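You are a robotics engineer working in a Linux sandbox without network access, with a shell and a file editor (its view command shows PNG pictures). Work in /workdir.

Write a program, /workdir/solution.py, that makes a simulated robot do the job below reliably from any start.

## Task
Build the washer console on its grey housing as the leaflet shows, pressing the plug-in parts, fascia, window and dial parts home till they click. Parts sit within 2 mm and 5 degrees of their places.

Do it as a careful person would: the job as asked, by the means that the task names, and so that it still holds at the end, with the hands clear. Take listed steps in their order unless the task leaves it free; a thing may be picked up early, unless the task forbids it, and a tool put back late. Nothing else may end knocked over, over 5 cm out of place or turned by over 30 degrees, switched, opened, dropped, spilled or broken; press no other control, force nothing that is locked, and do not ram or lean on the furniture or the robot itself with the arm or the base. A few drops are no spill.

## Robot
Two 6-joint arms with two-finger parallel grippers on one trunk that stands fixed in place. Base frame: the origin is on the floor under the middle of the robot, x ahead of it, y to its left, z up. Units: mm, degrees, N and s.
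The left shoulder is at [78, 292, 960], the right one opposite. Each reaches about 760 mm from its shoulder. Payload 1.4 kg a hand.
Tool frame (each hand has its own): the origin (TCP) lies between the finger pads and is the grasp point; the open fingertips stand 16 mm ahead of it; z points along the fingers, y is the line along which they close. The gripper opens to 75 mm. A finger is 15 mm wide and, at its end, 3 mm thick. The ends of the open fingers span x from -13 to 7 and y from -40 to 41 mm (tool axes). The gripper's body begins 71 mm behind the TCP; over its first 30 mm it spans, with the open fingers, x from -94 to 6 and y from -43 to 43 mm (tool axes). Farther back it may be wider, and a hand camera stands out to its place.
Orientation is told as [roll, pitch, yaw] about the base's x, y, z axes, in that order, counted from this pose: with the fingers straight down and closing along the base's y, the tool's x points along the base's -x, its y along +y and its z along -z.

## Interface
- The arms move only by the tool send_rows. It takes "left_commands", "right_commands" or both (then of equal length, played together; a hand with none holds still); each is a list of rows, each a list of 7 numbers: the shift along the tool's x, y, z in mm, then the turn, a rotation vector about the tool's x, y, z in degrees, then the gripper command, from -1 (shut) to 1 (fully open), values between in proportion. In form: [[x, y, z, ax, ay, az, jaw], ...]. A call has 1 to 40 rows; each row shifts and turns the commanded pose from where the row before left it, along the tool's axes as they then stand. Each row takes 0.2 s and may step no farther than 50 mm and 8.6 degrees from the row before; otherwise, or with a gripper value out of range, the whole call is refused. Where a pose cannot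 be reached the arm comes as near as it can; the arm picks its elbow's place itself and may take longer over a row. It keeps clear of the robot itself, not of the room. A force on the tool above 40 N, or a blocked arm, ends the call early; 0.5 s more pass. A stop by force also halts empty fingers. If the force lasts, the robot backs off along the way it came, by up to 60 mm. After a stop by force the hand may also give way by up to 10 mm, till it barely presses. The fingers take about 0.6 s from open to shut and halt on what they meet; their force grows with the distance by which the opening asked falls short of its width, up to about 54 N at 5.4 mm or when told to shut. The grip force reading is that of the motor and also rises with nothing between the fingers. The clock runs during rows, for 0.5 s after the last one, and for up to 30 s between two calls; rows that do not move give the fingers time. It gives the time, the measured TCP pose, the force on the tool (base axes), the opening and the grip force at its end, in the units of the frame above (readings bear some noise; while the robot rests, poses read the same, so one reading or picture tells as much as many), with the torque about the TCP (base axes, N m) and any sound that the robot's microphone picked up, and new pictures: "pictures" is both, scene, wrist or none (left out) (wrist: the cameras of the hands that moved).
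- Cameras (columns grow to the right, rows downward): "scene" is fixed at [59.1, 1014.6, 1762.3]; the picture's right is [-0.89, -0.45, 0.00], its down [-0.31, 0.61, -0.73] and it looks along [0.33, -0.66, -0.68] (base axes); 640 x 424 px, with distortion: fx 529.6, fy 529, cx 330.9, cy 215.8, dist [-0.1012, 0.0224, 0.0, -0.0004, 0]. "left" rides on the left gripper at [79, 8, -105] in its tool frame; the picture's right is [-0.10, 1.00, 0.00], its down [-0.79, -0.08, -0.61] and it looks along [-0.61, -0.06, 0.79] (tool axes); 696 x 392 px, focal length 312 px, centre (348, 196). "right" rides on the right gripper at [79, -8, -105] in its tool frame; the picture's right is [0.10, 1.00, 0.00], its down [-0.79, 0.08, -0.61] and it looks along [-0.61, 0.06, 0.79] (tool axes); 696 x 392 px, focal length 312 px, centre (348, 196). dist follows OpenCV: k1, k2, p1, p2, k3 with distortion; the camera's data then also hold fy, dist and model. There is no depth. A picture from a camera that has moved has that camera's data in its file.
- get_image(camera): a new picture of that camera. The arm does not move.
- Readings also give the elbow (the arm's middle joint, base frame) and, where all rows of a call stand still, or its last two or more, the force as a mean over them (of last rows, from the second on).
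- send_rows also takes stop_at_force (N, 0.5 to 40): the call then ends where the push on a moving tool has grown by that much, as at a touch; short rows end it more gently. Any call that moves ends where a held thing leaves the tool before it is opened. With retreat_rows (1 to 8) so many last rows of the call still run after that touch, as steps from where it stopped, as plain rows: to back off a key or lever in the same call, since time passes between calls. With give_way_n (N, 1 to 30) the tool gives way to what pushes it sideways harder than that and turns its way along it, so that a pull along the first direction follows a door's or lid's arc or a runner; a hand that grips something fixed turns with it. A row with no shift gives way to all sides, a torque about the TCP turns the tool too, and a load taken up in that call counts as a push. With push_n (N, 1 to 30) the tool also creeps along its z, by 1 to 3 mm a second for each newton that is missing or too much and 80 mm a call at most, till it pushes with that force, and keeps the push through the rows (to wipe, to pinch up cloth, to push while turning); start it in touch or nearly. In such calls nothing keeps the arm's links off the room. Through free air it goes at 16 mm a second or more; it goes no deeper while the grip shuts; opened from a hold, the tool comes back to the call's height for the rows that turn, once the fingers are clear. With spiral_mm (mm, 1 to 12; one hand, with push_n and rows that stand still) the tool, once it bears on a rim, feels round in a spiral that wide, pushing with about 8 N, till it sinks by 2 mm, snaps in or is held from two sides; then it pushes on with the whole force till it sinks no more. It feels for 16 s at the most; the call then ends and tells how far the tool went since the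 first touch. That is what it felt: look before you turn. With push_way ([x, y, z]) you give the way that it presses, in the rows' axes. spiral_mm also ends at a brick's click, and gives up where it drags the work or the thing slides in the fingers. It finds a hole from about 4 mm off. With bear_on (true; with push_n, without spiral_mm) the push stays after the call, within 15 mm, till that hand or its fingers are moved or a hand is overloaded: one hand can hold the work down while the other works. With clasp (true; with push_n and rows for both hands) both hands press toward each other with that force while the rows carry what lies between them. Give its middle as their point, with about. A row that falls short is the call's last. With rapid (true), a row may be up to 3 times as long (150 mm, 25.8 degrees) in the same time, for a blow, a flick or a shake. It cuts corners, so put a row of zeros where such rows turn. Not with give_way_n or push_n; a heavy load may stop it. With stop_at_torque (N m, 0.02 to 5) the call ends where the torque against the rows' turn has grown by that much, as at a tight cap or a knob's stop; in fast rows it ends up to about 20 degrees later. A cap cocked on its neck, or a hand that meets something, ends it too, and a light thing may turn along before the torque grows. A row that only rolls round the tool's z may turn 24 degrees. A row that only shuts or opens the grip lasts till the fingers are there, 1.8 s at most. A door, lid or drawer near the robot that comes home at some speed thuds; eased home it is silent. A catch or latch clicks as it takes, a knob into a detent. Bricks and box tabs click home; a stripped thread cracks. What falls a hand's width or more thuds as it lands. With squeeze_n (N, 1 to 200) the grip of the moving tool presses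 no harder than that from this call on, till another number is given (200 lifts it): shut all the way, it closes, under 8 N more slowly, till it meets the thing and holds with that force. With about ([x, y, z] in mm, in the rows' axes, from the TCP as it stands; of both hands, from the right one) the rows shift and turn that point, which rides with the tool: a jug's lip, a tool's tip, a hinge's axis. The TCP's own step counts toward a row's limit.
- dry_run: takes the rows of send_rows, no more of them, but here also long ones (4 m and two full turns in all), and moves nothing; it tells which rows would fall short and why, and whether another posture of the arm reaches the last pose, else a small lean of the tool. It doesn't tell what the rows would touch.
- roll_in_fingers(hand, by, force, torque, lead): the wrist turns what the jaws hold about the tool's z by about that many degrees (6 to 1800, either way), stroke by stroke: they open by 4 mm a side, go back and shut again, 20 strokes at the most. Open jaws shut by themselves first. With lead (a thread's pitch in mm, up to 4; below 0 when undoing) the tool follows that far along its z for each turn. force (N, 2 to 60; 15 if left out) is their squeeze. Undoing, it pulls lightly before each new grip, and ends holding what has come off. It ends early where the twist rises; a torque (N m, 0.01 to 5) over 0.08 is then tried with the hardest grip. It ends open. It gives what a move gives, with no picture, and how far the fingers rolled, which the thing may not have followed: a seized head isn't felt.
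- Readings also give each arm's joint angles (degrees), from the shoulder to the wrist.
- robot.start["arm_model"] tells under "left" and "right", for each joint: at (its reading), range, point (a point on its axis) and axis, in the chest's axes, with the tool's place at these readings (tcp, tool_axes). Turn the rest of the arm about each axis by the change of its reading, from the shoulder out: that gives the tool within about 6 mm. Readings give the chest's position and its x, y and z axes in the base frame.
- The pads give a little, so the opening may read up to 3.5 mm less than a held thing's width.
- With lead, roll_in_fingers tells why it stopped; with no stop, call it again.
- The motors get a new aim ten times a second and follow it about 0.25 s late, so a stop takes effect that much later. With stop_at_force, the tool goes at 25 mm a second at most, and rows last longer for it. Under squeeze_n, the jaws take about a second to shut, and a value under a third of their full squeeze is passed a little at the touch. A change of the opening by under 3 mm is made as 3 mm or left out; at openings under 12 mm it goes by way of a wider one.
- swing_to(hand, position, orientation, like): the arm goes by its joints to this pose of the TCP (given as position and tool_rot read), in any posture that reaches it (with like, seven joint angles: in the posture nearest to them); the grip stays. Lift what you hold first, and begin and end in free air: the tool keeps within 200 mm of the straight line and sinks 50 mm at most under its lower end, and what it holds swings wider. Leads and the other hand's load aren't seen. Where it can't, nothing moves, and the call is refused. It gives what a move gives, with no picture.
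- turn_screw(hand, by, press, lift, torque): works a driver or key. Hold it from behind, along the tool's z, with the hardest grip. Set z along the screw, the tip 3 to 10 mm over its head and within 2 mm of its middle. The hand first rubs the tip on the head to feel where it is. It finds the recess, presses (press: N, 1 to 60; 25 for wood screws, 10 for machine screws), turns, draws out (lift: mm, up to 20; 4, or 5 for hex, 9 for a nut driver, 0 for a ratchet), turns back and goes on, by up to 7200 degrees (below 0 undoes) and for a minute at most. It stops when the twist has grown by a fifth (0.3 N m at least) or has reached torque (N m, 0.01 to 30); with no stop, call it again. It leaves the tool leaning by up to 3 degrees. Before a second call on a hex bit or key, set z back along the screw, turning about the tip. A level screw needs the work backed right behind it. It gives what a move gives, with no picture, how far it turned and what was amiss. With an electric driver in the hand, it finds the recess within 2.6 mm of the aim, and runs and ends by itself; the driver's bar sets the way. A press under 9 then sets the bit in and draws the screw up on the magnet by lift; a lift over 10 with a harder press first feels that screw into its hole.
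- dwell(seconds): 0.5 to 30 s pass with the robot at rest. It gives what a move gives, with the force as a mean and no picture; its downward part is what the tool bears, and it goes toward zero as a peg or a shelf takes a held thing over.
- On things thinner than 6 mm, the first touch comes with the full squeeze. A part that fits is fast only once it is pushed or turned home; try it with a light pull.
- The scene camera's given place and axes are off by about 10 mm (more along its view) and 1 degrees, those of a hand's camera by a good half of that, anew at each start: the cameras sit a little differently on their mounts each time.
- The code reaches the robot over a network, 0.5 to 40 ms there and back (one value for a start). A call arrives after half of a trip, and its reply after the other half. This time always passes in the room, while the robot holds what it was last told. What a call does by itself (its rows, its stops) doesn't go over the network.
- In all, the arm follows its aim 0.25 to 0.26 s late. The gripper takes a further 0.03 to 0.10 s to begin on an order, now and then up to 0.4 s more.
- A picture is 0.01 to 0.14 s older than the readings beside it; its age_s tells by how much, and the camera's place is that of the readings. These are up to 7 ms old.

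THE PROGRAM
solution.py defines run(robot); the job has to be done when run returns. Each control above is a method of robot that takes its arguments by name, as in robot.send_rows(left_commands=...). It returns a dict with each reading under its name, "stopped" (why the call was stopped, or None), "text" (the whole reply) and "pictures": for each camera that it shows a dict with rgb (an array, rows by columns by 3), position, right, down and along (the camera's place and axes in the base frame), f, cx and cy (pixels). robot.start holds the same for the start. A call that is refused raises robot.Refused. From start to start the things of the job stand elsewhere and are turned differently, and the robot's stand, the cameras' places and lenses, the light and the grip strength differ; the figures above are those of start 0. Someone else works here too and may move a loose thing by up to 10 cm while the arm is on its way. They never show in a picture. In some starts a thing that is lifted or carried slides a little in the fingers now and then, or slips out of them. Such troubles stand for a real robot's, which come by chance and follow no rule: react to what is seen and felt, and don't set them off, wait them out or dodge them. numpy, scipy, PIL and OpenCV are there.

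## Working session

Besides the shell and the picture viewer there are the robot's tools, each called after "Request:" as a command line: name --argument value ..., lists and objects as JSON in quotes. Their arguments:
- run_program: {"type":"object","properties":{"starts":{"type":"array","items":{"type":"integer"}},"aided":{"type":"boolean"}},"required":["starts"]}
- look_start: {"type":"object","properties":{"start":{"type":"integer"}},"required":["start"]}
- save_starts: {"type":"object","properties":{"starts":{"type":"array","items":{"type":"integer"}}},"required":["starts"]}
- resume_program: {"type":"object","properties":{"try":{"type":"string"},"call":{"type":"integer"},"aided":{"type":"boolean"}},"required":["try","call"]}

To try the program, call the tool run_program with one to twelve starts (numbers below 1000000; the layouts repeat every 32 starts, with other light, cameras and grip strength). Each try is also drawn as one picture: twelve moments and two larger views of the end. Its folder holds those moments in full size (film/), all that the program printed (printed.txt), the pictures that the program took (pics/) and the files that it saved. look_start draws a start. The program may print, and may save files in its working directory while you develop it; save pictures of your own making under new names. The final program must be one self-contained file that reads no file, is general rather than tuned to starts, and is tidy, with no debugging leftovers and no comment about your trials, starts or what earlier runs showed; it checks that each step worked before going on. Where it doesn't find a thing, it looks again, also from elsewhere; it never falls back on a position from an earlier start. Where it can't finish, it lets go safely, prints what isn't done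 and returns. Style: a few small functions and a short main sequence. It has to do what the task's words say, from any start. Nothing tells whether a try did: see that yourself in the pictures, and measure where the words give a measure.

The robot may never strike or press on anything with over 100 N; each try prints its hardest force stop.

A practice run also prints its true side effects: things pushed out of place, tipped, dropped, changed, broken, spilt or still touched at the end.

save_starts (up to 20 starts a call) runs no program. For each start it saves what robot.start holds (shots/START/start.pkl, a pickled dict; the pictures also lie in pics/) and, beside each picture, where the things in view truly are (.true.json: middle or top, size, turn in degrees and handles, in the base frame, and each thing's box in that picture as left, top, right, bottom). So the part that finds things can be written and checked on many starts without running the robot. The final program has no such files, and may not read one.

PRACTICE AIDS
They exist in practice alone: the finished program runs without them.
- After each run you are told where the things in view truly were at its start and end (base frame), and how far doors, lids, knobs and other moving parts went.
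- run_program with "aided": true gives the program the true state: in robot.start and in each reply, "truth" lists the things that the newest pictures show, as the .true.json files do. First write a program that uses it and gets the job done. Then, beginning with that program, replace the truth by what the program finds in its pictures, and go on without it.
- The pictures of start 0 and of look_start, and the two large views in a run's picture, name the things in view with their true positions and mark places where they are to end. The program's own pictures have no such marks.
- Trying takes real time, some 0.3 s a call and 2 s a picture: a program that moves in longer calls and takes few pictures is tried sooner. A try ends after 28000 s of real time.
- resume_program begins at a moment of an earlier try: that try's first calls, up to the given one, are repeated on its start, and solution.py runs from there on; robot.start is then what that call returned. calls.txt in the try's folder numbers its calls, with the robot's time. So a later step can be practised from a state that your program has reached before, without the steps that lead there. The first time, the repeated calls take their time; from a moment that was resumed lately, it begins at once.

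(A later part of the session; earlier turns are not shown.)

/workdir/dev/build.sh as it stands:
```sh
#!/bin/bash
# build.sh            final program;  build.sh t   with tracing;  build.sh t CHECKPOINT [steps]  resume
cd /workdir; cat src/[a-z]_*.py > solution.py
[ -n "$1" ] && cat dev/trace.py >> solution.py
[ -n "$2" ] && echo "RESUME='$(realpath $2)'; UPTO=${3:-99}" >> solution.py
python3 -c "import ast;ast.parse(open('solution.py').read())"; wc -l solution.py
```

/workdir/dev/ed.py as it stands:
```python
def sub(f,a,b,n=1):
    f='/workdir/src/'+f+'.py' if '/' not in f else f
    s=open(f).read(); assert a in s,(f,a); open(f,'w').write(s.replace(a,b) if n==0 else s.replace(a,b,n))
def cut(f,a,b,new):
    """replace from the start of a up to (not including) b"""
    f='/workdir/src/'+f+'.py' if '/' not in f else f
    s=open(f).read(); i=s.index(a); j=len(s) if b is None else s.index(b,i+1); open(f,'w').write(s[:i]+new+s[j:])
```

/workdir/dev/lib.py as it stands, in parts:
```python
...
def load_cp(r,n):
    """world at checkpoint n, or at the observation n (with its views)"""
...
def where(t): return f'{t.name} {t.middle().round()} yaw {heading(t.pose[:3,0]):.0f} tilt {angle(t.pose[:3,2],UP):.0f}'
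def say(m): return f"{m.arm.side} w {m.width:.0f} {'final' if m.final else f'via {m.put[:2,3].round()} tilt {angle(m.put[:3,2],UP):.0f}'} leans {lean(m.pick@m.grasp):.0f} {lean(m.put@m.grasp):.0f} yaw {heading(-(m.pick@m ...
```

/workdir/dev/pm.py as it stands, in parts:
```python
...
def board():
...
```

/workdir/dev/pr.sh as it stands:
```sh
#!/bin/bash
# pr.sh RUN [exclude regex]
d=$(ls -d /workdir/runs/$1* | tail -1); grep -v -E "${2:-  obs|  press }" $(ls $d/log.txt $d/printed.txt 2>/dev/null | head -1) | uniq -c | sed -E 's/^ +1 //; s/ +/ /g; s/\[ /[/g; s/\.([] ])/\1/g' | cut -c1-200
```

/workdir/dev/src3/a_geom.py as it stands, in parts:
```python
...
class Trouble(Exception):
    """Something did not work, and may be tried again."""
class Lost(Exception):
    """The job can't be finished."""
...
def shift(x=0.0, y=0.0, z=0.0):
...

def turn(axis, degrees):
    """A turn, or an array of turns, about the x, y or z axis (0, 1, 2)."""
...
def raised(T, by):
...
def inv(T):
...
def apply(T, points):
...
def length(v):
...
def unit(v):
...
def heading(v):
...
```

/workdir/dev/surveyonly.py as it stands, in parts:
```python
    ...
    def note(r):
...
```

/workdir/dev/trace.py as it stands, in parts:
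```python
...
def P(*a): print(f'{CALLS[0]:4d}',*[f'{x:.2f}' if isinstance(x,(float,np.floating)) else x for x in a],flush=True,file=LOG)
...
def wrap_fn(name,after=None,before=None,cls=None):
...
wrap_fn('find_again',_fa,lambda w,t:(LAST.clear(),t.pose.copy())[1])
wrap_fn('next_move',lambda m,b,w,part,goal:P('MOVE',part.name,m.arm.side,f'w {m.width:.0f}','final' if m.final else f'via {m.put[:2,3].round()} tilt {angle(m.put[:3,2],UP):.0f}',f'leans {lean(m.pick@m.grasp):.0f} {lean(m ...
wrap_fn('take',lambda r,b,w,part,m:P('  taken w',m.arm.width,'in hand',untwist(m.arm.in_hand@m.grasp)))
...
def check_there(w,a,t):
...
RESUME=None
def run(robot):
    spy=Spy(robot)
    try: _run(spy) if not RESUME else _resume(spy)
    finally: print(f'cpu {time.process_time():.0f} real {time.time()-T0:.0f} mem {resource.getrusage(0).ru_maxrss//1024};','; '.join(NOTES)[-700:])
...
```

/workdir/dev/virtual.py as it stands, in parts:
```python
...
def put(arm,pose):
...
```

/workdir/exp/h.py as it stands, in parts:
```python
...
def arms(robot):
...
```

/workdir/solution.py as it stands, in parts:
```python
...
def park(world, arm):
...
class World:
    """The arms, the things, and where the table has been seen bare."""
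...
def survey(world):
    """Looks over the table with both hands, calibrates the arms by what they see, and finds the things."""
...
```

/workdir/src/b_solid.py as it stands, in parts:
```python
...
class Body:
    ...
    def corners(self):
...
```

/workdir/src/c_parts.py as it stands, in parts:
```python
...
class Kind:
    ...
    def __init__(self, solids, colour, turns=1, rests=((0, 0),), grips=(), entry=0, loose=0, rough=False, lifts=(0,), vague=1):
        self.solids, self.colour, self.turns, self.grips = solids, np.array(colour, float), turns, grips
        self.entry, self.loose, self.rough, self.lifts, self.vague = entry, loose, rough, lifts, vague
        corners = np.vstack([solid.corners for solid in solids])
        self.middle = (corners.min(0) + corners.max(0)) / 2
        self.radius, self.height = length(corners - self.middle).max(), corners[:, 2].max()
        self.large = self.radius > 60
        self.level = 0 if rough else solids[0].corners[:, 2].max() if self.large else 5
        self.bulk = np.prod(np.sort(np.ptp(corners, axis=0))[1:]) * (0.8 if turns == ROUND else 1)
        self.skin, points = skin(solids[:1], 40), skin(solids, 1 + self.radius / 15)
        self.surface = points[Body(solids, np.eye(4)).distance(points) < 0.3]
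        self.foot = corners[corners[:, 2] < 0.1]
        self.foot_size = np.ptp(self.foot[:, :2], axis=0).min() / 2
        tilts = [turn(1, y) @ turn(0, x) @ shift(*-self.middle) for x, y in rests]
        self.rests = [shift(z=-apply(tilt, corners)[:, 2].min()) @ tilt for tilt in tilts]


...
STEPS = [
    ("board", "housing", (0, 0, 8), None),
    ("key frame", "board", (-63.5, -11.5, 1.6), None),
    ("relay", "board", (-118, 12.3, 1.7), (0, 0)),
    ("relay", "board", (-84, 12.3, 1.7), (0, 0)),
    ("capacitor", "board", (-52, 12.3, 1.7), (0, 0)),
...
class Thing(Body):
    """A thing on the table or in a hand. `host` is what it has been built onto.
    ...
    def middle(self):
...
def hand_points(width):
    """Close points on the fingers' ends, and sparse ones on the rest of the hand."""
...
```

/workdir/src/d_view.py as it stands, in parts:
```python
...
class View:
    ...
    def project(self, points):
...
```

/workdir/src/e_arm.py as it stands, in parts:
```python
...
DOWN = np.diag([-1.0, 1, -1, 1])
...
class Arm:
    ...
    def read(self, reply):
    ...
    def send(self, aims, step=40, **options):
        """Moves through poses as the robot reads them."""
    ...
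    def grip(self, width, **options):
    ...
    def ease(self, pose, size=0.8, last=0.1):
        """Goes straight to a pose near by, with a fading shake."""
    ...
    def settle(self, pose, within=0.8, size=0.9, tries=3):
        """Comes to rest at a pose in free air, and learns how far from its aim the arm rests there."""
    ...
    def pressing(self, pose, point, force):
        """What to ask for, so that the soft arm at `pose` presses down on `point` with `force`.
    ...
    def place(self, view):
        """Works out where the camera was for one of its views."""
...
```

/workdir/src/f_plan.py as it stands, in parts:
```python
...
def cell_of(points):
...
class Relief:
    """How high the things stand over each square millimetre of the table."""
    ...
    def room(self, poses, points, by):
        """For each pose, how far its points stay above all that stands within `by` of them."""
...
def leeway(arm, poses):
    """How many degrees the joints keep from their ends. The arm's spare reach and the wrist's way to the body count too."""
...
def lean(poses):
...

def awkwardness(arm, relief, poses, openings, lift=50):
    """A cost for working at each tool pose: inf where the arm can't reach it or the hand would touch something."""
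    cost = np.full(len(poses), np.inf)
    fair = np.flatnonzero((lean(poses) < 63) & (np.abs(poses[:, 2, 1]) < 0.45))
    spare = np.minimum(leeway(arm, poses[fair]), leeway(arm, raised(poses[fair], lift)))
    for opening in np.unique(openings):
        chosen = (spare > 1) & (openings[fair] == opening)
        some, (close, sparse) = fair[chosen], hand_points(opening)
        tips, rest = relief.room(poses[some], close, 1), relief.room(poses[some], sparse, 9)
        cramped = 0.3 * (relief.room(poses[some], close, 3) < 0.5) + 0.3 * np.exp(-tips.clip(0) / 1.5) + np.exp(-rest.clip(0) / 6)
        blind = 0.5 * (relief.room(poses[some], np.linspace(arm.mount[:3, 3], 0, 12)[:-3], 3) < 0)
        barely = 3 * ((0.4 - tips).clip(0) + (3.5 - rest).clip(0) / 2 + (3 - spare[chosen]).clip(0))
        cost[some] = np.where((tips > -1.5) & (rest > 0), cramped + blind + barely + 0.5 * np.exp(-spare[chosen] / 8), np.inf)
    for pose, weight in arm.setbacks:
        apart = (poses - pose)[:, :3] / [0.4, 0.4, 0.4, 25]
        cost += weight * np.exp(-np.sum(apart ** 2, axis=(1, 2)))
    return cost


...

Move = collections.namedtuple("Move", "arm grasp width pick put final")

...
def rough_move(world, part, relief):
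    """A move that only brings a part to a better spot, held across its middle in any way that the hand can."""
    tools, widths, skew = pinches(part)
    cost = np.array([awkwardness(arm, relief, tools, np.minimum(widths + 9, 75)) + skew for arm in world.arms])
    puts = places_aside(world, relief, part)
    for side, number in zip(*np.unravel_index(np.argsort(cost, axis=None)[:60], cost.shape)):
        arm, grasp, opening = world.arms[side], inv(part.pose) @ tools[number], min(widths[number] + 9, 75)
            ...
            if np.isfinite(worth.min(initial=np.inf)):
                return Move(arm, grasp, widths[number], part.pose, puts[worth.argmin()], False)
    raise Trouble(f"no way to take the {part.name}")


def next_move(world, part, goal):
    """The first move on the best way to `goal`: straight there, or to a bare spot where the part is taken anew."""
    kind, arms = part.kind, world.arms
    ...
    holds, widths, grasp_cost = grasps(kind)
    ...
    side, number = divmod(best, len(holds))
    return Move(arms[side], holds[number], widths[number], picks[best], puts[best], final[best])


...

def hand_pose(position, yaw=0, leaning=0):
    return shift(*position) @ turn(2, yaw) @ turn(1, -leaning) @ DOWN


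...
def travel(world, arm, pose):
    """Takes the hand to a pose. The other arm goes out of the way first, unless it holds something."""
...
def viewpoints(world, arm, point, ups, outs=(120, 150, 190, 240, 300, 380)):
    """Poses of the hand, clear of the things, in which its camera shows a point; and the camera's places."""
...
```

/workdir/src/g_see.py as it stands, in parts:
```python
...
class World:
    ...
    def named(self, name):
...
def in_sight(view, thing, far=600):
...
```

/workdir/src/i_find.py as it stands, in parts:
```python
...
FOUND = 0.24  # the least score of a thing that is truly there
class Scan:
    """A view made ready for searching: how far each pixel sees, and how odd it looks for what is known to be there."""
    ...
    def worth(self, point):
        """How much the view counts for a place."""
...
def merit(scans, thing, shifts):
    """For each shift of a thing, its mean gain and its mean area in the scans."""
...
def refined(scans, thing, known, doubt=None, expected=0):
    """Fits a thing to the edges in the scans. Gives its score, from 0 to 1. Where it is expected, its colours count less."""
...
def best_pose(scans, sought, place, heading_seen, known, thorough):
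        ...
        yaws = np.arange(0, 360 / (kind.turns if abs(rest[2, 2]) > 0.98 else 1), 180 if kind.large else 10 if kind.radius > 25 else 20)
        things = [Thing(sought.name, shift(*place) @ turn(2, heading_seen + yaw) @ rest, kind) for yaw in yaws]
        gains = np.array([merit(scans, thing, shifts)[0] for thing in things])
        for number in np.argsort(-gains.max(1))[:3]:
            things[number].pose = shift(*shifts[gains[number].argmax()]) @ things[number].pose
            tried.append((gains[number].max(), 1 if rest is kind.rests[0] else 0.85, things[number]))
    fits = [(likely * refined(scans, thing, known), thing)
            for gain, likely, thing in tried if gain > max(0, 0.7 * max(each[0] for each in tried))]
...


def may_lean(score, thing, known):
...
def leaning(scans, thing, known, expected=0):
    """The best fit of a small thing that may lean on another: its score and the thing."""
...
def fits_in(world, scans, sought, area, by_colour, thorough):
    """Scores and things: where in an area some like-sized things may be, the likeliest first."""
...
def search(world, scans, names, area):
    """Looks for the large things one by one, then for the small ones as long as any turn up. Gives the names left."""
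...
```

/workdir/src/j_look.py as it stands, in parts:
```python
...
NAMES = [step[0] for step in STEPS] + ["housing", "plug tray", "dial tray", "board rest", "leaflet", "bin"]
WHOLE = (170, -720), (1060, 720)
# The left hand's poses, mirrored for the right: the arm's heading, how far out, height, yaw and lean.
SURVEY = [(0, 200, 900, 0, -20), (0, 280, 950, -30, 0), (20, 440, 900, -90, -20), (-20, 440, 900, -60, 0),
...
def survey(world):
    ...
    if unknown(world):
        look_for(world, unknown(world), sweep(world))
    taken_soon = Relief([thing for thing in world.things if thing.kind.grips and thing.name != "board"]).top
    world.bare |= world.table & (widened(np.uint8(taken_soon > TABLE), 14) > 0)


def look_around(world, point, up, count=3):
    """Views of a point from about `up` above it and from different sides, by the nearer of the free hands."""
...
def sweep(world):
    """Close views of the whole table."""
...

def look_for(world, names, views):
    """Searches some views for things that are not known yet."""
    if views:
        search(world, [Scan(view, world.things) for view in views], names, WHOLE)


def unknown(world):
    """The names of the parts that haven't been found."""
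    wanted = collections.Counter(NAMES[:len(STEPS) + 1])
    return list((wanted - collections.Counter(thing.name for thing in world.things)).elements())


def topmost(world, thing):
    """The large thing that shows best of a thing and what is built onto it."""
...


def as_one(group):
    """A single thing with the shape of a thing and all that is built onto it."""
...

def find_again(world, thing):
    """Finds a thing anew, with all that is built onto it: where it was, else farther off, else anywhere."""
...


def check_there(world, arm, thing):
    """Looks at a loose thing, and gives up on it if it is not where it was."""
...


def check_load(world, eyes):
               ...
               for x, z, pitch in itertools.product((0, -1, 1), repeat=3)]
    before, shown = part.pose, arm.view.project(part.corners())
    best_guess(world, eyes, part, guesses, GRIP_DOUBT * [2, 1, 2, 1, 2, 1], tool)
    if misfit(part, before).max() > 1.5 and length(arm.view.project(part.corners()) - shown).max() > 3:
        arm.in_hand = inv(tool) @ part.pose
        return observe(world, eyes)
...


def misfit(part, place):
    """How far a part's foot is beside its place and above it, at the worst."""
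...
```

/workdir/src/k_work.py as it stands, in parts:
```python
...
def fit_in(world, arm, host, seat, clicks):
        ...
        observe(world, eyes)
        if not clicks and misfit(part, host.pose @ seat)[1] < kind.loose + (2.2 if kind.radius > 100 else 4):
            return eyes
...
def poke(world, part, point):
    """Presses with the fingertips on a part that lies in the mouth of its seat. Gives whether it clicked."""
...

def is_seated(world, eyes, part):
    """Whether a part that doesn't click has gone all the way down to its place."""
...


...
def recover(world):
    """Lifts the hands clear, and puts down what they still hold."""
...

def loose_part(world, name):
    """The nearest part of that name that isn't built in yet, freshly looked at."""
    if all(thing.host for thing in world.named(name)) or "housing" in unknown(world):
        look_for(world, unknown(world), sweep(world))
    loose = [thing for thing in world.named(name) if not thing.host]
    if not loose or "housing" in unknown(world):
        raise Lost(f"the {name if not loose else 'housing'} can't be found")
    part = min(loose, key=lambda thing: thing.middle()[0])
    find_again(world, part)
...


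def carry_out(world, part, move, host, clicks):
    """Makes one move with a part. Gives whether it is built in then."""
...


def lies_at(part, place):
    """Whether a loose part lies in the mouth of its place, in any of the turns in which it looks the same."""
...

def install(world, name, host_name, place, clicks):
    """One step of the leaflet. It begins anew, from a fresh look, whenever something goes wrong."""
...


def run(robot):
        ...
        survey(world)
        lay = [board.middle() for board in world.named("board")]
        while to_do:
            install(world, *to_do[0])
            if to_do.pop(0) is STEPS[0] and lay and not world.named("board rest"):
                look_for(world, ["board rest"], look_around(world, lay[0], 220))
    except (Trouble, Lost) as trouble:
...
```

```bash
cd /workdir; export OMP_NUM_THREADS=1; cat > /tmp/e.py <<'E'
exec(open('/workdir/dev/ed.py').read())
sub('c_parts','''        self.level = 0 if rough else solids[0].corners[:, 2].max() if self.large else 5
''','''        self.level = 0 if rough else solids[0].corners[:, 2].max() if self.large else 9 if self.height > 25 else 5
''')
cut('i_find','''        things = [Thing(sought.name, shift(*place)''','''        for number in np.argsort(-gains''','''        things = [Thing(sought.name, shift(*place) @ turn(2, heading_seen + yaw) @ rest, kind) for yaw in yaws]
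        gains = np.array([merit(scans, thing, shifts)[0] for thing in things])
        if np.abs(farthest := shifts[gains.max(0).argmax()]).max() == shifts.max() and gains.max() > 0:
            things = [Thing(thing.name, shift(*1.5 * farthest) @ thing.pose, kind) for thing in things]
            gains = np.array([merit(scans, thing, shifts)[0] for thing in things])
''')
cut('j_look','def look_for','def topmost','''def look_for(world, names, views):
    """Searches some views for things that are not known yet."""
    if views:
        search(world, [Scan(view, world.things) for view in views], names, WHOLE)


def unknown(world):
    """The names of the parts that haven't been found."""
    wanted = collections.Counter(NAMES[:len(STEPS) + 1])
    return list((wanted - collections.Counter(thing.name for thing in world.things)).elements())


''')
cut('j_look','def find_again','def check_there','''def sightings(world, thing, known, views, area):
    """Scores and things, the best first: where in an area the views may show a thing, or where it was last."""
    if not views:
        return []
    scans = [Scan(view, known) for view in views]
    fits = [(refined(scans, thing, known, expected=0.7), thing)] if any(in_sight(view, thing) for view in views) else []
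    if fits and not thing.kind.large and may_lean(fits[0][0], thing, known):
        fits.append(leaning(scans, thing, known, expected=0.6))
    for by_colour in (True, False):
        if all(score < (FOUND + 0.1 if thing.kind.large or not by_colour else 1) for score, _ in fits):
            fits += fits_in(world, scans, [thing], area, by_colour, True)
    return sorted((pair for pair in fits if pair[0] > 0), key=lambda pair: -pair[0])


def find_again(world, thing):
    """Finds a thing anew, with all that is built onto it: where it was, farther off, anywhere, or by a close look at likely places."""
    group, views = world.group(thing), []
    known, radius = [other for other in world.things if other not in group], thing.kind.radius
    spots = [(thing.middle(), 140, 30), (thing.middle(), 240, 160), (None, 0, 0)]
    for spot, up, reach in spots:
        views += look_around(world, spot, up + radius / 2) if up else sweep(world)
        fits = sightings(world, as_one(group), known, views, spot[:2] + np.array([[-1], [1]]) * (reach + radius) if up else WHOLE)
        if fits and fits[0][0] > FOUND:
            move = fits[0][1].pose @ inv(thing.pose)
            thing.alarms *= length(fits[0][1].pose[:3, 3] - thing.pose[:3, 3]) < 3
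            for each in group:
                each.pose = move @ each.pose
            return
        for _, guess in fits if not up else ():
            if len(spots) < 9 and all(length(guess.middle() - other) > 30 for other, _, _ in spots[3:]):
                spots.append((guess.middle(), 140, 30))
    raise Lost(f"the {thing.name} can't be found")


''')
sub('j_look','''        look_for(world, unknown(world), sweep(world))
''','''        look_for(world, unknown(world), sweep(world))
    world.things += [Thing(name, NOWHERE) for name in unknown(world)]
''')
sub('j_look','''WHOLE = (170, -720), (1060, 720)
''','''WHOLE, NOWHERE = ((170, -720), (1060, 720)), np.eye(4)
''')
sub('j_look','''    before, shown = part.pose, arm.view.project(part.corners())
''','''    before, corners = part.pose, part.corners()
''')
sub('j_look','''    if misfit(part, before).max() > 1.5 and length(arm.view.project(part.corners()) - shown).max() > 3:
''','''    plain = length(arm.view.project(part.corners()) - arm.view.project(corners)).max() > 3
    if 1.5 < length(part.corners() - corners).max() < (99 if plain else 5.5):
''')
sub('k_work','''misfit(part, host.pose @ seat)[1] < kind.loose + (2.2 if kind.radius > 100 else 4):''','''misfit(part, host.pose @ seat)[1] < (2.2 if kind.radius > 100 else 4 + kind.loose / 3):''')
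cut('k_work','def loose_part','def carry_out','''def loose_part(world, name):
    """The nearest part of that name that isn't built in yet, freshly looked at."""
    part = min((thing for thing in world.named(name) if not thing.host), key=lambda thing: abs(thing.middle()[0] - 250))
    find_again(world, part)
    return part


''')
sub('k_work','''        lay = [board.middle() for board in world.named("board")]
''','''        lay = world.named("board")[0].middle()
''')
sub('k_work','''is STEPS[0] and lay and not world.named("board rest"):
                look_for(world, ["board rest"], look_around(world, lay[0], 220))''','''is STEPS[0] and not world.named("board rest"):
                look_for(world, ["board rest"], look_around(world, lay, 220))''')
E
python3 /tmp/e.py; cat > /tmp/z.py <<'E'
exec(open('/workdir/dev/lib.py').read())
run='050_start111'
N=[945, 949, 953, 956, 960, 963, 966, 969, 972, 975, 978, 981, 984, 987, 990, 995, 998, 1001, 1004, 1007, 1010, 1013, 1016, 1019]
V=[load_cp(run,n).view for n in N]
w=load_cp(run,1019); t=[x for x in w.named('grey key') if not x.host][0]; known=[x for x in w.things if x is not t]
t.pose=NOWHERE
t0=time.time(); print([(round(s,2),where(g)) for s,g in sightings(w,t,known,V,WHOLE)],time.time()-t0)
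print(len(viewpoints(w,w.arms[0],t.middle(),(140,190))[0]))
# reach of the finger tips
arm=w.arms[1]; arm.flaws=np.zeros(11); close,sparse=hand_points(6)
for ztop in (750.6,758,761.6):
    best=[]
    for ln,sp,yw in itertools.product(range(40,86,3),range(-110,111,10),(-10,0,10)):
        T=turn(2,yw)@turn(1,-ln)@DOWN@turn(2,sp)@shift(-1,0,-16); T=shift(z=ztop-apply(T,close)[:,2].min())@T
        if apply(T,sparse)[:,2].min()<745: continue
        r=np.arange(660,790,2.); P=np.array([shift(60+x,-300)@T for x in r]); ok=leeway(arm,P)>0
        if ok.any(): best.append((r[ok].max(),ln,sp,yw))
    print(ztop,sorted(best)[::-1][:6])
E
python3 /tmp/z.py; cat dev/virtual.py
```

```text
[(np.float64(0.46), 'grey key [211. 165. 754.] yaw 0 tilt 0'), (np.float64(0.15), 'grey key [850. 430. 754.] yaw -0 tilt 0'), (np.float64(0.09), 'grey key [632. 422. 747.] yaw -178 tilt 90'), (np.float64(0.09), 'grey key [630. 418. 754.] yaw 0 tilt 0')] 7.414963245391846
0
750.6 [(np.float64(762.0), 64, 90, -10), (np.float64(762.0), 64, -90, 10), (np.float64(760.0), 67, 60, -10), (np.float64(760.0), 67, -60, 10), (np.float64(760.0), 64, 80, -10), (np.float64(760.0), 64, -80, 10)]
758 [(np.float64(768.0), 70, 80, -10), (np.float64(768.0), 70, 70, -10), (np.float64(768.0), 70, -70, 10), (np.float64(768.0), 70, -80, 10), (np.float64(768.0), 67, 90, -10), (np.float64(768.0), 67, -90, 10)]
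761.6 [(np.float64(770.0), 73, 70, -10), (np.float64(770.0), 73, -70, 10), (np.float64(770.0), 70, 90, -10), (np.float64(770.0), 70, 80, -10), (np.float64(770.0), 70, -80, 10), (np.float64(770.0), 70, -90, 10)]
# virtual.py LAYOUT... : plans all steps with ideal execution
exec(open('/workdir/dev/lib.py').read())
def world_of(n):
    for d in sorted(glob.glob('/workdir/runs/*_start*'),reverse=True):
        if int(d.split('start')[1])%32==n and glob.glob(d+'/cp_*.pkl') and any('CHECKPOINT survey' in open(f).read() for f in glob.glob(d+'/*.txt')):
            w=load_cp(d.split('/')[-1],0); break
    else:
        w,V,T=load_state(n,'th'); map_table(w,[Scan(v,[]) for v in V]); taken_soon = Relief([t for t in w.things if t.kind.grips and t.name != "board"]).top
        w.bare |= w.table & (widened(np.uint8(taken_soon > TABLE), 14) > 0)
    for a in w.arms: a.setbacks=[]; a.drift=np.eye(4); a.jaw=NARROW
    return w
def put(arm,pose):
    arm.told=arm.aim=arm.as_told(pose); arm.q=joints(arm.sign,arm.told)
    if arm.held: arm.held.pose=pose@arm.in_hand
Arm.can_follow=lambda s,p:True
Arm.glide=lambda s,p:put(s,p[-1])
_rough=rough_move
def rough_move(*a): ROUGH.append(1); return _rough(*a)
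def simulate(n,verbose=False):
    w=world_of(n); out=[]; total=0
    for a in w.arms: put(a,ready_pose(a,50*a.sign,280,920))
    for name,hn,place,clicks in STEPS:
        host=w.named(hn)[0]; goal=host.pose@shift(*place); part=min([t for t in w.named(name) if not t.host],key=lambda t:t.middle()[0]); note=[]; t0=time.time(); bad=False; start=where(part)
        for k in range(7):
            ROUGH.clear()
            try:
                if not any(len(viewpoints(w,a,part.middle(),(150,200),(60,110,160,220,300,380))[0]) for a in w.arms): note.append('NOVIEW'); bad=True
                m=next_move(w,part,goal); a=m.arm; total+=1; note.append(('ROUGH ' if ROUGH else '')+say(m)); part.pose=m.pick; a.width=m.width+9
                bad|=bool(ROUGH) or k>1
                try:
                    travel(w,a,raised(m.pick@m.grasp,40)); check_reach(w,a,m.pick@m.grasp); check_reach(w,a,m.put@m.grasp)
                    a.held,a.in_hand,a.width=part,inv(m.grasp),m.width; put(a,raised(m.pick@m.grasp,35))
                    if m.final:
                        high=headroom(Relief([t for t in w.things if t is not part]),part.kind,m.put); carry(w,a,raised(m.put,high))
                        if len(call_watcher(w,a,m.put))<2: note.append('NOWATCH'); bad=True
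                    else: carry(w,a,raised(m.put,25))
                except Trouble as e:
                    note.append(f'!{e}'); bad=True; a.setbacks.append(((m.put if a.held else m.pick)@m.grasp,.4)); a.held=None; part.pose=m.pick; put(a,ready_pose(a,50*a.sign,280,920)); continue
                a.held=None; put(a,raised(m.put@m.grasp,32)); part.pose=m.put
                try: park(w,w.other(a))
                except Trouble as e: note.append(f'!park {e}'); bad=True
                if m.final: break
            except Trouble as e: note.append(f'FAIL {e}'); bad=True; break
        else: note.append('FAIL loop')
        part.pose,part.host=goal,host
        if clicks:
            try: way_to_poke(w,part,clicks)
            except Trouble: note.append('NOPOKE'); bad|=bool(part.kind.loose)
        if bad or verbose: out.append(f'  {start}: '+' | '.join(note))
    print(f'{n} moves {total}',*out,sep='\n',flush=True)
ROUGH=[]
if __name__=='__main__':
    for n in sys.argv[1:]: simulate(int(n.rstrip('v')),'v' in n)
```

```bash
cd /workdir; export OMP_NUM_THREADS=1; cat > /tmp/e.py <<'E'
exec(open('/workdir/dev/ed.py').read())
sub('f_plan','''def awkwardness(arm, relief, poses, openings, lift=50):''','''def awkwardness(arm, relief, poses, openings, lift=50, gripping=True):''')
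sub('f_plan','''    fair = np.flatnonzero((lean(poses) < 63) & (np.abs(poses[:, 2, 1]) < 0.45))
''','''    fair = np.flatnonzero((lean(poses) < 63) & (np.abs(poses[:, 2, 1]) < 0.45) | (not gripping))
''')
sub('f_plan','''"arm grasp width pick put final")''','''"arm grasp width pick put final cost")''')
sub('f_plan','''puts[worth.argmin()], False)
    raise Trouble(f"no way to take the {part.name}")
''','''puts[worth.argmin()], False, cost[side, number])
    return None
''')
sub('f_plan','''    """The first move on the best way to `goal`: straight there, or to a bare spot where the part is taken anew."""''','''    """The first move on the best way to `goal`, if any: straight there, or to a bare spot where the part is taken anew."""''')
sub('f_plan','''puts[best], final[best])
''','''puts[best], final[best], first[best])
''')
sub('f_plan','''def hand_pose(''','''def way_to_drag(world, part):
    """The arm and its poses, if any, with which the shut fingers rest on a part and draw it over the table to a better spot."""
    relief, middle = Relief([thing for thing in world.things if thing is not part]), part.middle()
    arm = world.arms[int(middle[1] < 0)]
    outward = middle[:2] - [60, 300 * arm.sign]
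    size = np.max((part.corners() - middle)[:, :2] @ unit(outward))
    ways = np.array(list(itertools.product((0.7, 0.3, -0.1, -0.5), range(-20, 21, 10), range(0, 75, 5), range(-90, 91, 15))))
    tools = np.array([shift(*middle) @ turn(2, heading(outward)) @ hand_pose((beyond * size, 0, 0), yaw, leaning)
                      @ turn(2, spin) @ shift(-1, 0, -16) for beyond, yaw, leaning, spin in ways])
    tools[:, 2, 3] -= Relief([part]).room(tools, hand_points(6)[0], 0)
    cost = awkwardness(arm, relief, tools, np.full(len(tools), 6), 30, gripping=False) - ways[:, 0] + np.abs(ways[:, 2:]).sum(1) / 300
    tools, cost = tools[np.isfinite(cost)], cost[np.isfinite(cost)]
    pulls = [apply(turn(2, way), (-70 * unit(outward) @ np.eye(2, 3))) for way in range(0, 360, 20)]
    for pull in sorted(pulls, key=lambda pull: abs(length(outward + pull[:2]) - 400)) if len(tools) else ():
        steps = np.array([shift(*pull * share) for share in np.linspace(0.15, 1, 7)])
        if (world.table[cell_of(middle + 1.4 * pull)] and relief.room(steps @ part.pose, part.kind.surface, 1).min() > -1
                and relief.room(steps[-1:] @ part.pose, part.kind.surface, 12)[0] > -1):
            total = cost + np.max([awkwardness(arm, relief, step @ tools, np.full(len(tools), 6), 30, gripping=False) for step in steps], axis=0)
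            if np.isfinite(total.min()):
                return arm, tools[total.argmin()], pull
    return None


def hand_pose(''')
sub('k_work','''def is_seated(''','''def drag(world, part, arm, tool, pull):
    """Lays the shut fingers on a part that can't be gripped where it lies, and draws it along."""
    hold = inv(part.pose) @ tool
    arm.grip(6)
    travel(world, arm, raised(tool, 30))
    check_there(world, arm, part)
    arm.setbacks.append((tool, 0.4))
    arm.settle(raised(part.pose @ hold, 10), within=1.5, size=0.6)
    check_there(world, arm, part)
    arm.ease(raised(part.pose @ hold, -1), 0.4)
    way = [shift(*pull * share) @ part.pose @ hold for share in (0, *np.linspace(0, 1, 8), 1, 1)]
    forces = [1] + [2.5] * 8 + [1, 0]
    part.pose = shift(*pull) @ part.pose
    arm.send([arm.pressing(pose, apply(pose, (0, 0, 16)), force) for pose, force in zip(way, forces)], step=4)
    arm.move([raised(way[-1], 35)], step=10)


def is_seated(''')
cut('k_work','def install(','def run(','''def advance(world, part, host, place, clicks):
    """Brings a part one move nearer to its place. Gives whether it is built in then."""
    move = next_move(world, part, host.pose @ shift(*place))
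    if (not move or move.cost > 6) and (way := way_to_drag(world, part)):
        drag(world, part, *way)
        return False
    if not move:
        raise Trouble(f"no way to take the {part.name}")
    return carry_out(world, part, move, host, clicks)


def install(world, name, host_name, place, clicks):
    """One step of the leaflet. It begins anew, from a fresh look, whenever something goes wrong."""
    why, poked = f"the {name} does not stay in its place", False
    for _ in range(14):
        try:
            if any(arm.held for arm in world.arms):
                raise Trouble(why)
            part, host = loose_part(world, name), world.named(host_name)[0]
            if world.group(host) == [host] and not host.host:
                find_again(world, host)
            poked = clicks and not poked and lies_at(part, host.pose @ shift(*place))
            if poke(world, part, clicks) if poked else advance(world, part, host, place, clicks):
                part.pose, part.host = host.pose @ shift(*place), host
                return
        except Trouble as trouble:
            why = str(trouble)
            recover(world)
    raise Lost(why)


''')
sub('/workdir/dev/trace.py',"""wrap_fn('next_move',lambda m,b,w,part,goal:P('MOVE',part.name,m.arm.side,f'w {m.width:.0f}',""","""wrap_fn('drag',lambda r,b,w,p,a,t,pull:NOTES.append(f'drag {p.name}'),lambda w,p,a,t,pull:P('DRAG',p.name,a.side,pull,f'lean {lean(t):.0f} roll {t[2,1]:.2f}',apply(t,(0,0,16))-p.middle()))
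wrap_fn('next_move',lambda m,b,w,part,goal:P('MOVE none') if not m else P('MOVE',part.name,m.arm.side,f'w {m.width:.0f} cost {m.cost:.1f}',""")
sub('/workdir/dev/virtual.py',"m=next_move(w,part,goal); a=m.arm;","""m=next_move(w,part,goal)
                if (not m or m.cost>6) and (way:=way_to_drag(w,part)):
                    a,tool,pull=way; note.append(f'DRAG {pull} lean {lean(tool):.0f} roll {tool[2,1]:.2f} leeway {leeway(a,tool[None])} {apply(tool,(0,0,16))-part.middle()}'); bad=True; a.width=6; travel(w,a,raised(tool,30)); part.pose=shift(*pull)@part.pose; put(a,shift(*pull)@raised(tool,35)); continue
                if not m: raise Trouble('no way')
                a=m.arm;""")
sub('/workdir/dev/virtual.py',"+say(m));","+say(m)+f' cost {m.cost:.1f}');")
E
python3 /tmp/e.py; (python3 dev/virtual.py 4 26 > /tmp/v1.txt 2>&1 &) ; python3 dev/virtual.py 5; sleep 45; cat /tmp/v1.txt
```

```text
5 moves 29
  key frame [707. 285. 745.] yaw 117 tilt 0: ROUGH left w 34 via [416. 240.] tilt 0 leans 45 45 yaw -33 cost 1.1 | left w 22 via [392.  12.] tilt 0 leans 5 5 yaw 27 cost 0.1 | right w 22 final leans 15 15 yaw 120 cost 0.1
  relay [349. 127. 747.] yaw 164 tilt 90: left w 19 via [375.  86.] tilt 90 leans 0 0 yaw 74 cost 0.1 | right w 19 via [380.  24.] tilt 0 leans 35 55 yaw -60 cost 0.5 | right w 19 final leans 20 20 yaw 90 cost 0.1
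  relay [400. 137. 747.] yaw 138 tilt 90: left w 19 via [387.   4.] tilt 90 leans 0 0 yaw -132 cost 0.1 | left w 19 via [392.  24.] tilt 0 leans 35 55 yaw 60 cost 0.5 | right w 19 final leans 20 20 yaw 120 cost 0.1
  capacitor [742.   0. 745.] yaw -141 tilt 90: FAIL no way
  light ring [ 801. -349.  751.] yaw 17 tilt 0: DRAG [-69.85   4.65   0.  ] lean 65 roll 0.88 leeway [10.04] [13.88 -1.87 17.43] | right w 41 final leans 45 45 yaw 2 cost 0.4
4 moves 27
  key frame [671. 178. 745.] yaw 82 tilt 0: ROUGH left w 31 via [464. 336.] tilt 0 leans 31 32 yaw 106 cost 1.9 | left w 22 final leans 35 35 yaw 52 cost 0.2
  knob [ 764. -471.  749.] yaw -31 tilt 0: DRAG [-68.02  16.53   0.  ] lean 60 roll 0.87 leeway [18.59] [10.78 -3.63 14.15] | right w 34 final leans 40 40 yaw -16 cost 0.5
```

```bash
cd /workdir; sleep 20; cat /tmp/v1.txt; cat > dev/dragtest.py <<'E'
def _run(robot):
    w=World(robot); survey(w)
    for name in ('knob','light ring'):
        part=w.named(name)[0]
        if length(part.middle()[:2]-[60,-300])>700:
            for k in range(2):
                try:
                    find_again(w,part); way=way_to_drag(w,part); drag(w,part,*way); find_again(w,part); break
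                except Trouble: recover(w)
    for a in w.arms: park(w,a)
E
dev/build.sh t; cat dev/dragtest.py >> solution.py
```

```text
4 moves 27
  key frame [671. 178. 745.] yaw 82 tilt 0: ROUGH left w 31 via [464. 336.] tilt 0 leans 31 32 yaw 106 cost 1.9 | left w 22 final leans 35 35 yaw 52 cost 0.2
  knob [ 764. -471.  749.] yaw -31 tilt 0: DRAG [-68.02  16.53   0.  ] lean 60 roll 0.87 leeway [18.59] [10.78 -3.63 14.15] | right w 34 final leans 40 40 yaw -16 cost 0.5
2204 solution.py
```

Request:
run_program --starts '[4,26,5]' --aided true

```text
start 4: the program ran to its end; ended at 209 s after 91 calls; force stops 0; side effects: none; picture: runs/051_start4/film.png
truly, at the start (base frame, mm): console housing middle [525.0, -101.0, 749.0], turned -89.0 degrees; circuit board middle [436.0, -82.0, 763.0], turned -93.0 degrees; key frame middle [671.0, 179.0, 746.0], turned -98.0 degrees; red push key middle [355.0, -414.0, 755.0], turned -9.0 degrees; blue push key middle [342.0, -79.0, 755.0], turned 70.0 degrees; grey push key middle [382.0, 84.0, 755.0], turned 75.0 degrees; grey push key middle [682.0, -221.0, 755.0], turned 50.0 degrees; grey push key middle [381.0, -93.0, 755.0], turned 101.0 degrees; green push key middle [339.0, 3.0, 755.0], turned -33.0 degrees; light ring middle [642.0, -320.0, 751.0], turned -129.0 degrees; console fascia middle [605.0, -100.0, 756.0], turned -90.0 degrees; relay middle [595.0, 310.0, 747.0], turned -18.0 degrees; relay middle [594.0, 73.0, 747.0], turned 27.0 degrees; film capacitor middle [369.0, -136.0, 745.0], turned 138.0 degrees; buzzer middle [660.0, 55.0, 748.0], turned 72.0 degrees; time display middle [360.0, 209.0, 746.0], turned 84.0 degrees
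truly, at the end (base frame, mm): console housing middle [525.0, -101.0, 749.0], turned -89.0 degrees; circuit board middle [436.0, -82.0, 763.0], turned -93.0 degrees; key frame middle [671.0, 179.0, 746.0], turned -98.0 degrees; red push key middle [355.0, -414.0, 755.0], turned -9.0 degrees; blue push key middle [342.0, -79.0, 755.0], turned 70.0 degrees; grey push key middle [382.0, 84.0, 755.0], turned 75.0 degrees; grey push key middle [682.0, -221.0, 755.0], turned 50.0 degrees; grey push key middle [381.0, -93.0, 755.0], turned 101.0 degrees; green push key middle [339.0, 3.0, 755.0], turned -33.0 degrees; light ring middle [642.0, -320.0, 751.0], turned -129.0 degrees; console fascia middle [605.0, -100.0, 756.0], turned -90.0 degrees; relay middle [595.0, 310.0, 747.0], turned -18.0 degrees; relay middle [594.0, 73.0, 747.0], turned 27.0 degrees; film capacitor middle [369.0, -136.0, 745.0], turned 138.0 degrees; buzzer middle [660.0, 55.0, 748.0], turned 72.0 degrees; time display middle [360.0, 209.0, 746.0], turned 84.0 degrees
cpu 101 real 224 mem 623; drag knob

start 26: the program ran to its end; ended at 212 s after 92 calls; force stops 0; side effects: none; picture: runs/051_start26/film.png
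truly, at the start (base frame, mm): console housing middle [478.0, 121.0, 749.0], turned -90.0 degrees; circuit board middle [378.0, 87.0, 763.0], turned -89.0 degrees; key frame middle [562.0, 396.0, 746.0], turned -97.0 degrees; red push key middle [291.0, 53.0, 755.0], turned 133.0 degrees; blue push key middle [307.0, 247.0, 755.0], turned -50.0 degrees; grey push key middle [268.0, 236.0, 755.0], turned 117.0 degrees; grey push key middle [324.0, 148.0, 755.0], turned -9.0 degrees; grey push key middle [306.0, 94.0, 755.0], turned -179.0 degrees; green push key middle [348.0, 305.0, 755.0], turned 102.0 degrees; light ring middle [302.0, -182.0, 751.0], turned 164.0 degrees; console fascia middle [570.0, 118.0, 756.0], turned -93.0 degrees; relay middle [414.0, 504.0, 747.0], turned 180.0 degrees; relay middle [468.0, 514.0, 747.0], turned -61.0 degrees; film capacitor middle [648.0, 400.0, 745.0], turned -125.0 degrees; buzzer middle [656.0, 5.0, 748.0], turned -12.0 degrees; time display middle [349.0, 405.0, 746.0], turned 125.0 degrees
truly, at the end (base frame, mm): console housing middle [478.0, 121.0, 749.0], turned -90.0 degrees; circuit board middle [378.0, 87.0, 763.0], turned -89.0 degrees; key frame middle [562.0, 396.0, 746.0], turned -97.0 degrees; red push key middle [291.0, 53.0, 755.0], turned 133.0 degrees; blue push key middle [307.0, 247.0, 755.0], turned -50.0 degrees; grey push key middle [268.0, 236.0, 755.0], turned 117.0 degrees; grey push key middle [324.0, 148.0, 755.0], turned -9.0 degrees; grey push key middle [306.0, 94.0, 755.0], turned -179.0 degrees; green push key middle [348.0, 305.0, 755.0], turned 102.0 degrees; light ring middle [302.0, -182.0, 751.0], turned 164.0 degrees; console fascia middle [570.0, 118.0, 756.0], turned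 -93.0 degrees; relay middle [414.0, 504.0, 747.0], turned 180.0 degrees; relay middle [468.0, 514.0, 747.0], turned -61.0 degrees; buzzer middle [656.0, 5.0, 748.0], turned -12.0 degrees; time display middle [349.0, 405.0, 746.0], turned 125.0 degrees; display window middle [479.0, -188.0, 754.0], turned -91.0 degrees
cpu 99 real 220 mem 623; drag knob

start 5: the program ran to its end; ended at 202 s after 93 calls; force stops 0; side effects: none; picture: runs/051_start5/film.png
truly, at the start (base frame, mm): console housing middle [567.0, 7.0, 749.0], turned -92.0 degrees; circuit board middle [480.0, 2.0, 762.0], turned 91.0 degrees; key frame middle [705.0, 286.0, 746.0], turned -63.0 degrees; red push key middle [347.0, -33.0, 755.0], turned -73.0 degrees; blue push key middle [482.0, 231.0, 755.0], turned 137.0 degrees; grey push key middle [391.0, 184.0, 755.0], turned -56.0 degrees; grey push key middle [407.0, -88.0, 755.0], turned 46.0 degrees; grey push key middle [407.0, 283.0, 755.0], turned -170.0 degrees; green push key middle [359.0, -98.0, 755.0], turned 139.0 degrees; light ring middle [802.0, -349.0, 751.0], turned -64.0 degrees; console fascia middle [676.0, 26.0, 756.0], turned -88.0 degrees; relay middle [399.0, 137.0, 747.0], turned 137.0 degrees; relay middle [348.0, 127.0, 747.0], turned 164.0 degrees; film capacitor middle [741.0, 1.0, 745.0], turned -140.0 degrees; buzzer middle [447.0, 194.0, 748.0], turned 173.0 degrees; time display middle [448.0, 346.0, 746.0], turned -104.0 degrees
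truly, at the end (base frame, mm): console housing middle [567.0, 7.0, 749.0], turned -92.0 degrees; circuit board middle [480.0, 2.0, 762.0], turned 91.0 degrees; key frame middle [705.0, 286.0, 746.0], turned -63.0 degrees; blue push key middle [482.0, 231.0, 755.0], turned 137.0 degrees; grey push key middle [391.0, 184.0, 755.0], turned -56.0 degrees; grey push key middle [407.0, 283.0, 755.0], turned -170.0 degrees; light ring middle [760.0, -345.0, 751.0], turned -50.0 degrees; console fascia middle [676.0, 26.0, 756.0], turned -88.0 degrees; relay middle [399.0, 137.0, 747.0], turned 137.0 degrees; relay middle [348.0, 127.0, 747.0], turned 164.0 degrees; film capacitor middle [741.0, 1.0, 745.0], turned -140.0 degrees; buzzer middle [447.0, 194.0, 748.0], turned 173.0 degrees; time display middle [448.0, 346.0, 746.0], turned -104.0 degrees; selector rotor middle [465.0, -294.0, 750.0], turned -126.0 degrees; display window middle [608.0, -298.0, 754.0], turned -91.0 degrees; dial bezel middle [568.0, -423.0, 745.0], turned 57.0 degrees
cpu 97 real 224 mem 623; drag light ring
```

```bash
cd /workdir; for s in 4 26 5; do dev/pr.sh 051_start$s "  obs" | awk '$1>=62' | cut -c1-150; done; cat /tmp/v1.txt
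```

```text
 62 SURVEY unknown [] fascia [604 -101 756] yaw -90 tilt 0 housing [524 -102 748] yaw -90 tilt 0 board [436 -82 763] yaw -94 tilt 0
 62 CHECKPOINT survey cpu 92 real 179 mem 623
 71 found knob [764 -471 749] yaw -4 tilt 1 moved 0.1 0 best 0.58
 71 DRAG knob right [-68 16.5 0 ] lean 60 roll -0.75 [11.5 -1.9 14 ]
 75 there edges 0.45 share 0.93 moved [0.1 -0.3 -0 ]
 77 there edges 0.40 share 0.90 moved [0.5 0 -0 ]
 78 press 1 [2.2 -0 3.5] [0.3 0.1 0.6]
 78 press 2.5 [2.2 -0 3.5] [0.3 0.1 0.6]
 78 press 2.5 [11.9 -2.4 3.5] [0.3 0.1 0.6]
 78 press 2.5 [21.6 -4.8 3.5] [0.3 0.1 0.6]
 78 press 2.5 [31.3 -7.1 3.5] [0.3 0.1 0.6]
 78 press 2.5 [41 -9.5 3.5] [0.3 0.1 0.6]
 78 press 2.5 [50.8 -11.8 3.5] [0.3 0.1 0.6]
 78 press 2.5 [60.5 -14.2 3.5] [0.3 0.1 0.6]
 78 press 2.5 [70.2 -16.6 3.5] [0.3 0.1 0.6]
 78 press 1 [70.2 -16.6 3.5] [0.3 0.1 0.6]
 78 press 0 [70.2 -16.6 3.5] [0.3 0.1 0.6]
 89 found knob [738 -461 757] yaw -86 tilt 90 moved 42.4 89 best 0.31
 62 SURVEY unknown [] fascia [570 118 756] yaw -93 tilt 0 housing [478 120 748] yaw -90 tilt 0 board [378 87 763] yaw -89 tilt 0
 62 CHECKPOINT survey cpu 91 real 173 mem 623
 71 found knob [780 -227 749] yaw -10 tilt 0 moved 0.6 0 best 0.69
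 71 DRAG knob right [-69.6 -7.1 0 ] lean 60 roll -0.87 [10.9 2.1 14.2]
 75 there edges 0.56 share 0.92 moved [0 0 -0]
 77 there edges 0.44 share 0.87 moved [0.3 -0.5 -0 ]
 78 press 1 [1.3 -0.6 0.6] [-2.1 0 1.8]
 78 press 2.5 [1.3 -0.6 0.6] [-2.1 0 1.8]
 78 press 2.5 [11.2 0.4 0.6] [-2.1 0 1.8]
 78 press 2.5 [21.2 1.4 0.6] [-2.1 0 1.8]
 78 press 2.5 [31.1 2.4 0.6] [-2.1 0 1.8]
 78 press 2.5 [41.1 3.4 0.6] [-2.1 0 1.8]
 78 press 2.5 [51 4.5 0.6] [-2.1 0 1.8]
 78 press 2.5 [61 5.5 0.6] [-2.1 0 1.8]
 78 press 2.5 [70.9 6.5 0.6] [-2.1 0 1.8]
 78 press 1 [70.9 6.5 0.6] [-2.1 0 1.8]
 78 press 0 [70.9 6.5 0.6] [-2.1 0 1.8]
 90 found knob [751 -235 757] yaw -76 tilt 90 moved 41.3 90 best 0.32
 62 SURVEY unknown [] fascia [676 24 756] yaw -88 tilt 0 housing [567 6 748] yaw -92 tilt 0 board [480 1 762] yaw 91 tilt 2
 62 CHECKPOINT survey cpu 91 real 184 mem 623
 71 found light ring [800 -350 751] yaw -0 tilt 0 moved 0.8 0 best 0.75
 71 DRAG light ring right [-69.8 4.7 0 ] lean 65 roll 0.88 [14.2 -1.9 17.4]
 75 there edges 0.59 share 0.95 moved [0.6 1.1 -0 ]
 78 there edges 0.58 share 0.91 moved [-0.1 0.3 0 ]
 79 press 1 [0.6 -0.5 0.9] [-2.7 -0.4 0.9]
 79 press 2.5 [0.6 -0.5 0.9] [-2.7 -0.4 0.9]
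 79 press 2.5 [10.6 -1.2 0.9] [-2.7 -0.4 0.9]
 79 press 2.5 [20.6 -1.9 0.9] [-2.7 -0.4 0.9]
 79 press 2.5 [30.5 -2.5 0.9] [-2.7 -0.4 0.9]
 79 press 2.5 [40.5 -3.2 0.9] [-2.7 -0.4 0.9]
 79 press 2.5 [50.5 -3.9 0.9] [-2.7 -0.4 0.9]
 79 press 2.5 [60.5 -4.6 0.9] [-2.7 -0.4 0.9]
 79 press 2.5 [70.5 -5.2 0.9] [-2.7 -0.4 0.9]
 79 press 1 [70.5 -5.2 0.9] [-2.7 -0.4 0.9]
 79 press 0 [70.5 -5.2 0.9] [-2.7 -0.4 0.9]
 91 found light ring [760 -346 751] yaw 0 tilt 0 moved 29.2 0 best 0.74
4 moves 27
  key frame [671. 178. 745.] yaw 82 tilt 0: ROUGH left w 31 via [464. 336.] tilt 0 leans 31 32 yaw 106 cost 1.9 | left w 22 final leans 35 35 yaw 52 cost 0.2
  knob [ 764. -471.  749.] yaw -31 tilt 0: DRAG [-68.02  16.53   0.  ] lean 60 roll 0.87 leeway [18.59] [10.78 -3.63 14.15] | right w 34 final leans 40 40 yaw -16 cost 0.5
26 moves 26
  relay [414. 504. 747.] yaw 179 tilt 89: left w 19 via [385. 478.] tilt 90 leans 1 0 yaw 89 cost 0.0 | left w 19 via [380. 486.] tilt 0 leans 35 55 yaw 120 cost 0.5 | left w 19 final leans 5 5 yaw 60 cost 0.0
  knob [ 781. -227.  749.] yaw -9 tilt 1: DRAG [-69.64  -7.07   0.  ] lean 60 roll -0.87 leeway [15.05] [11.08  2.12 14.21] | right w 34 final leans 45 45 yaw 6 cost 0.3
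```

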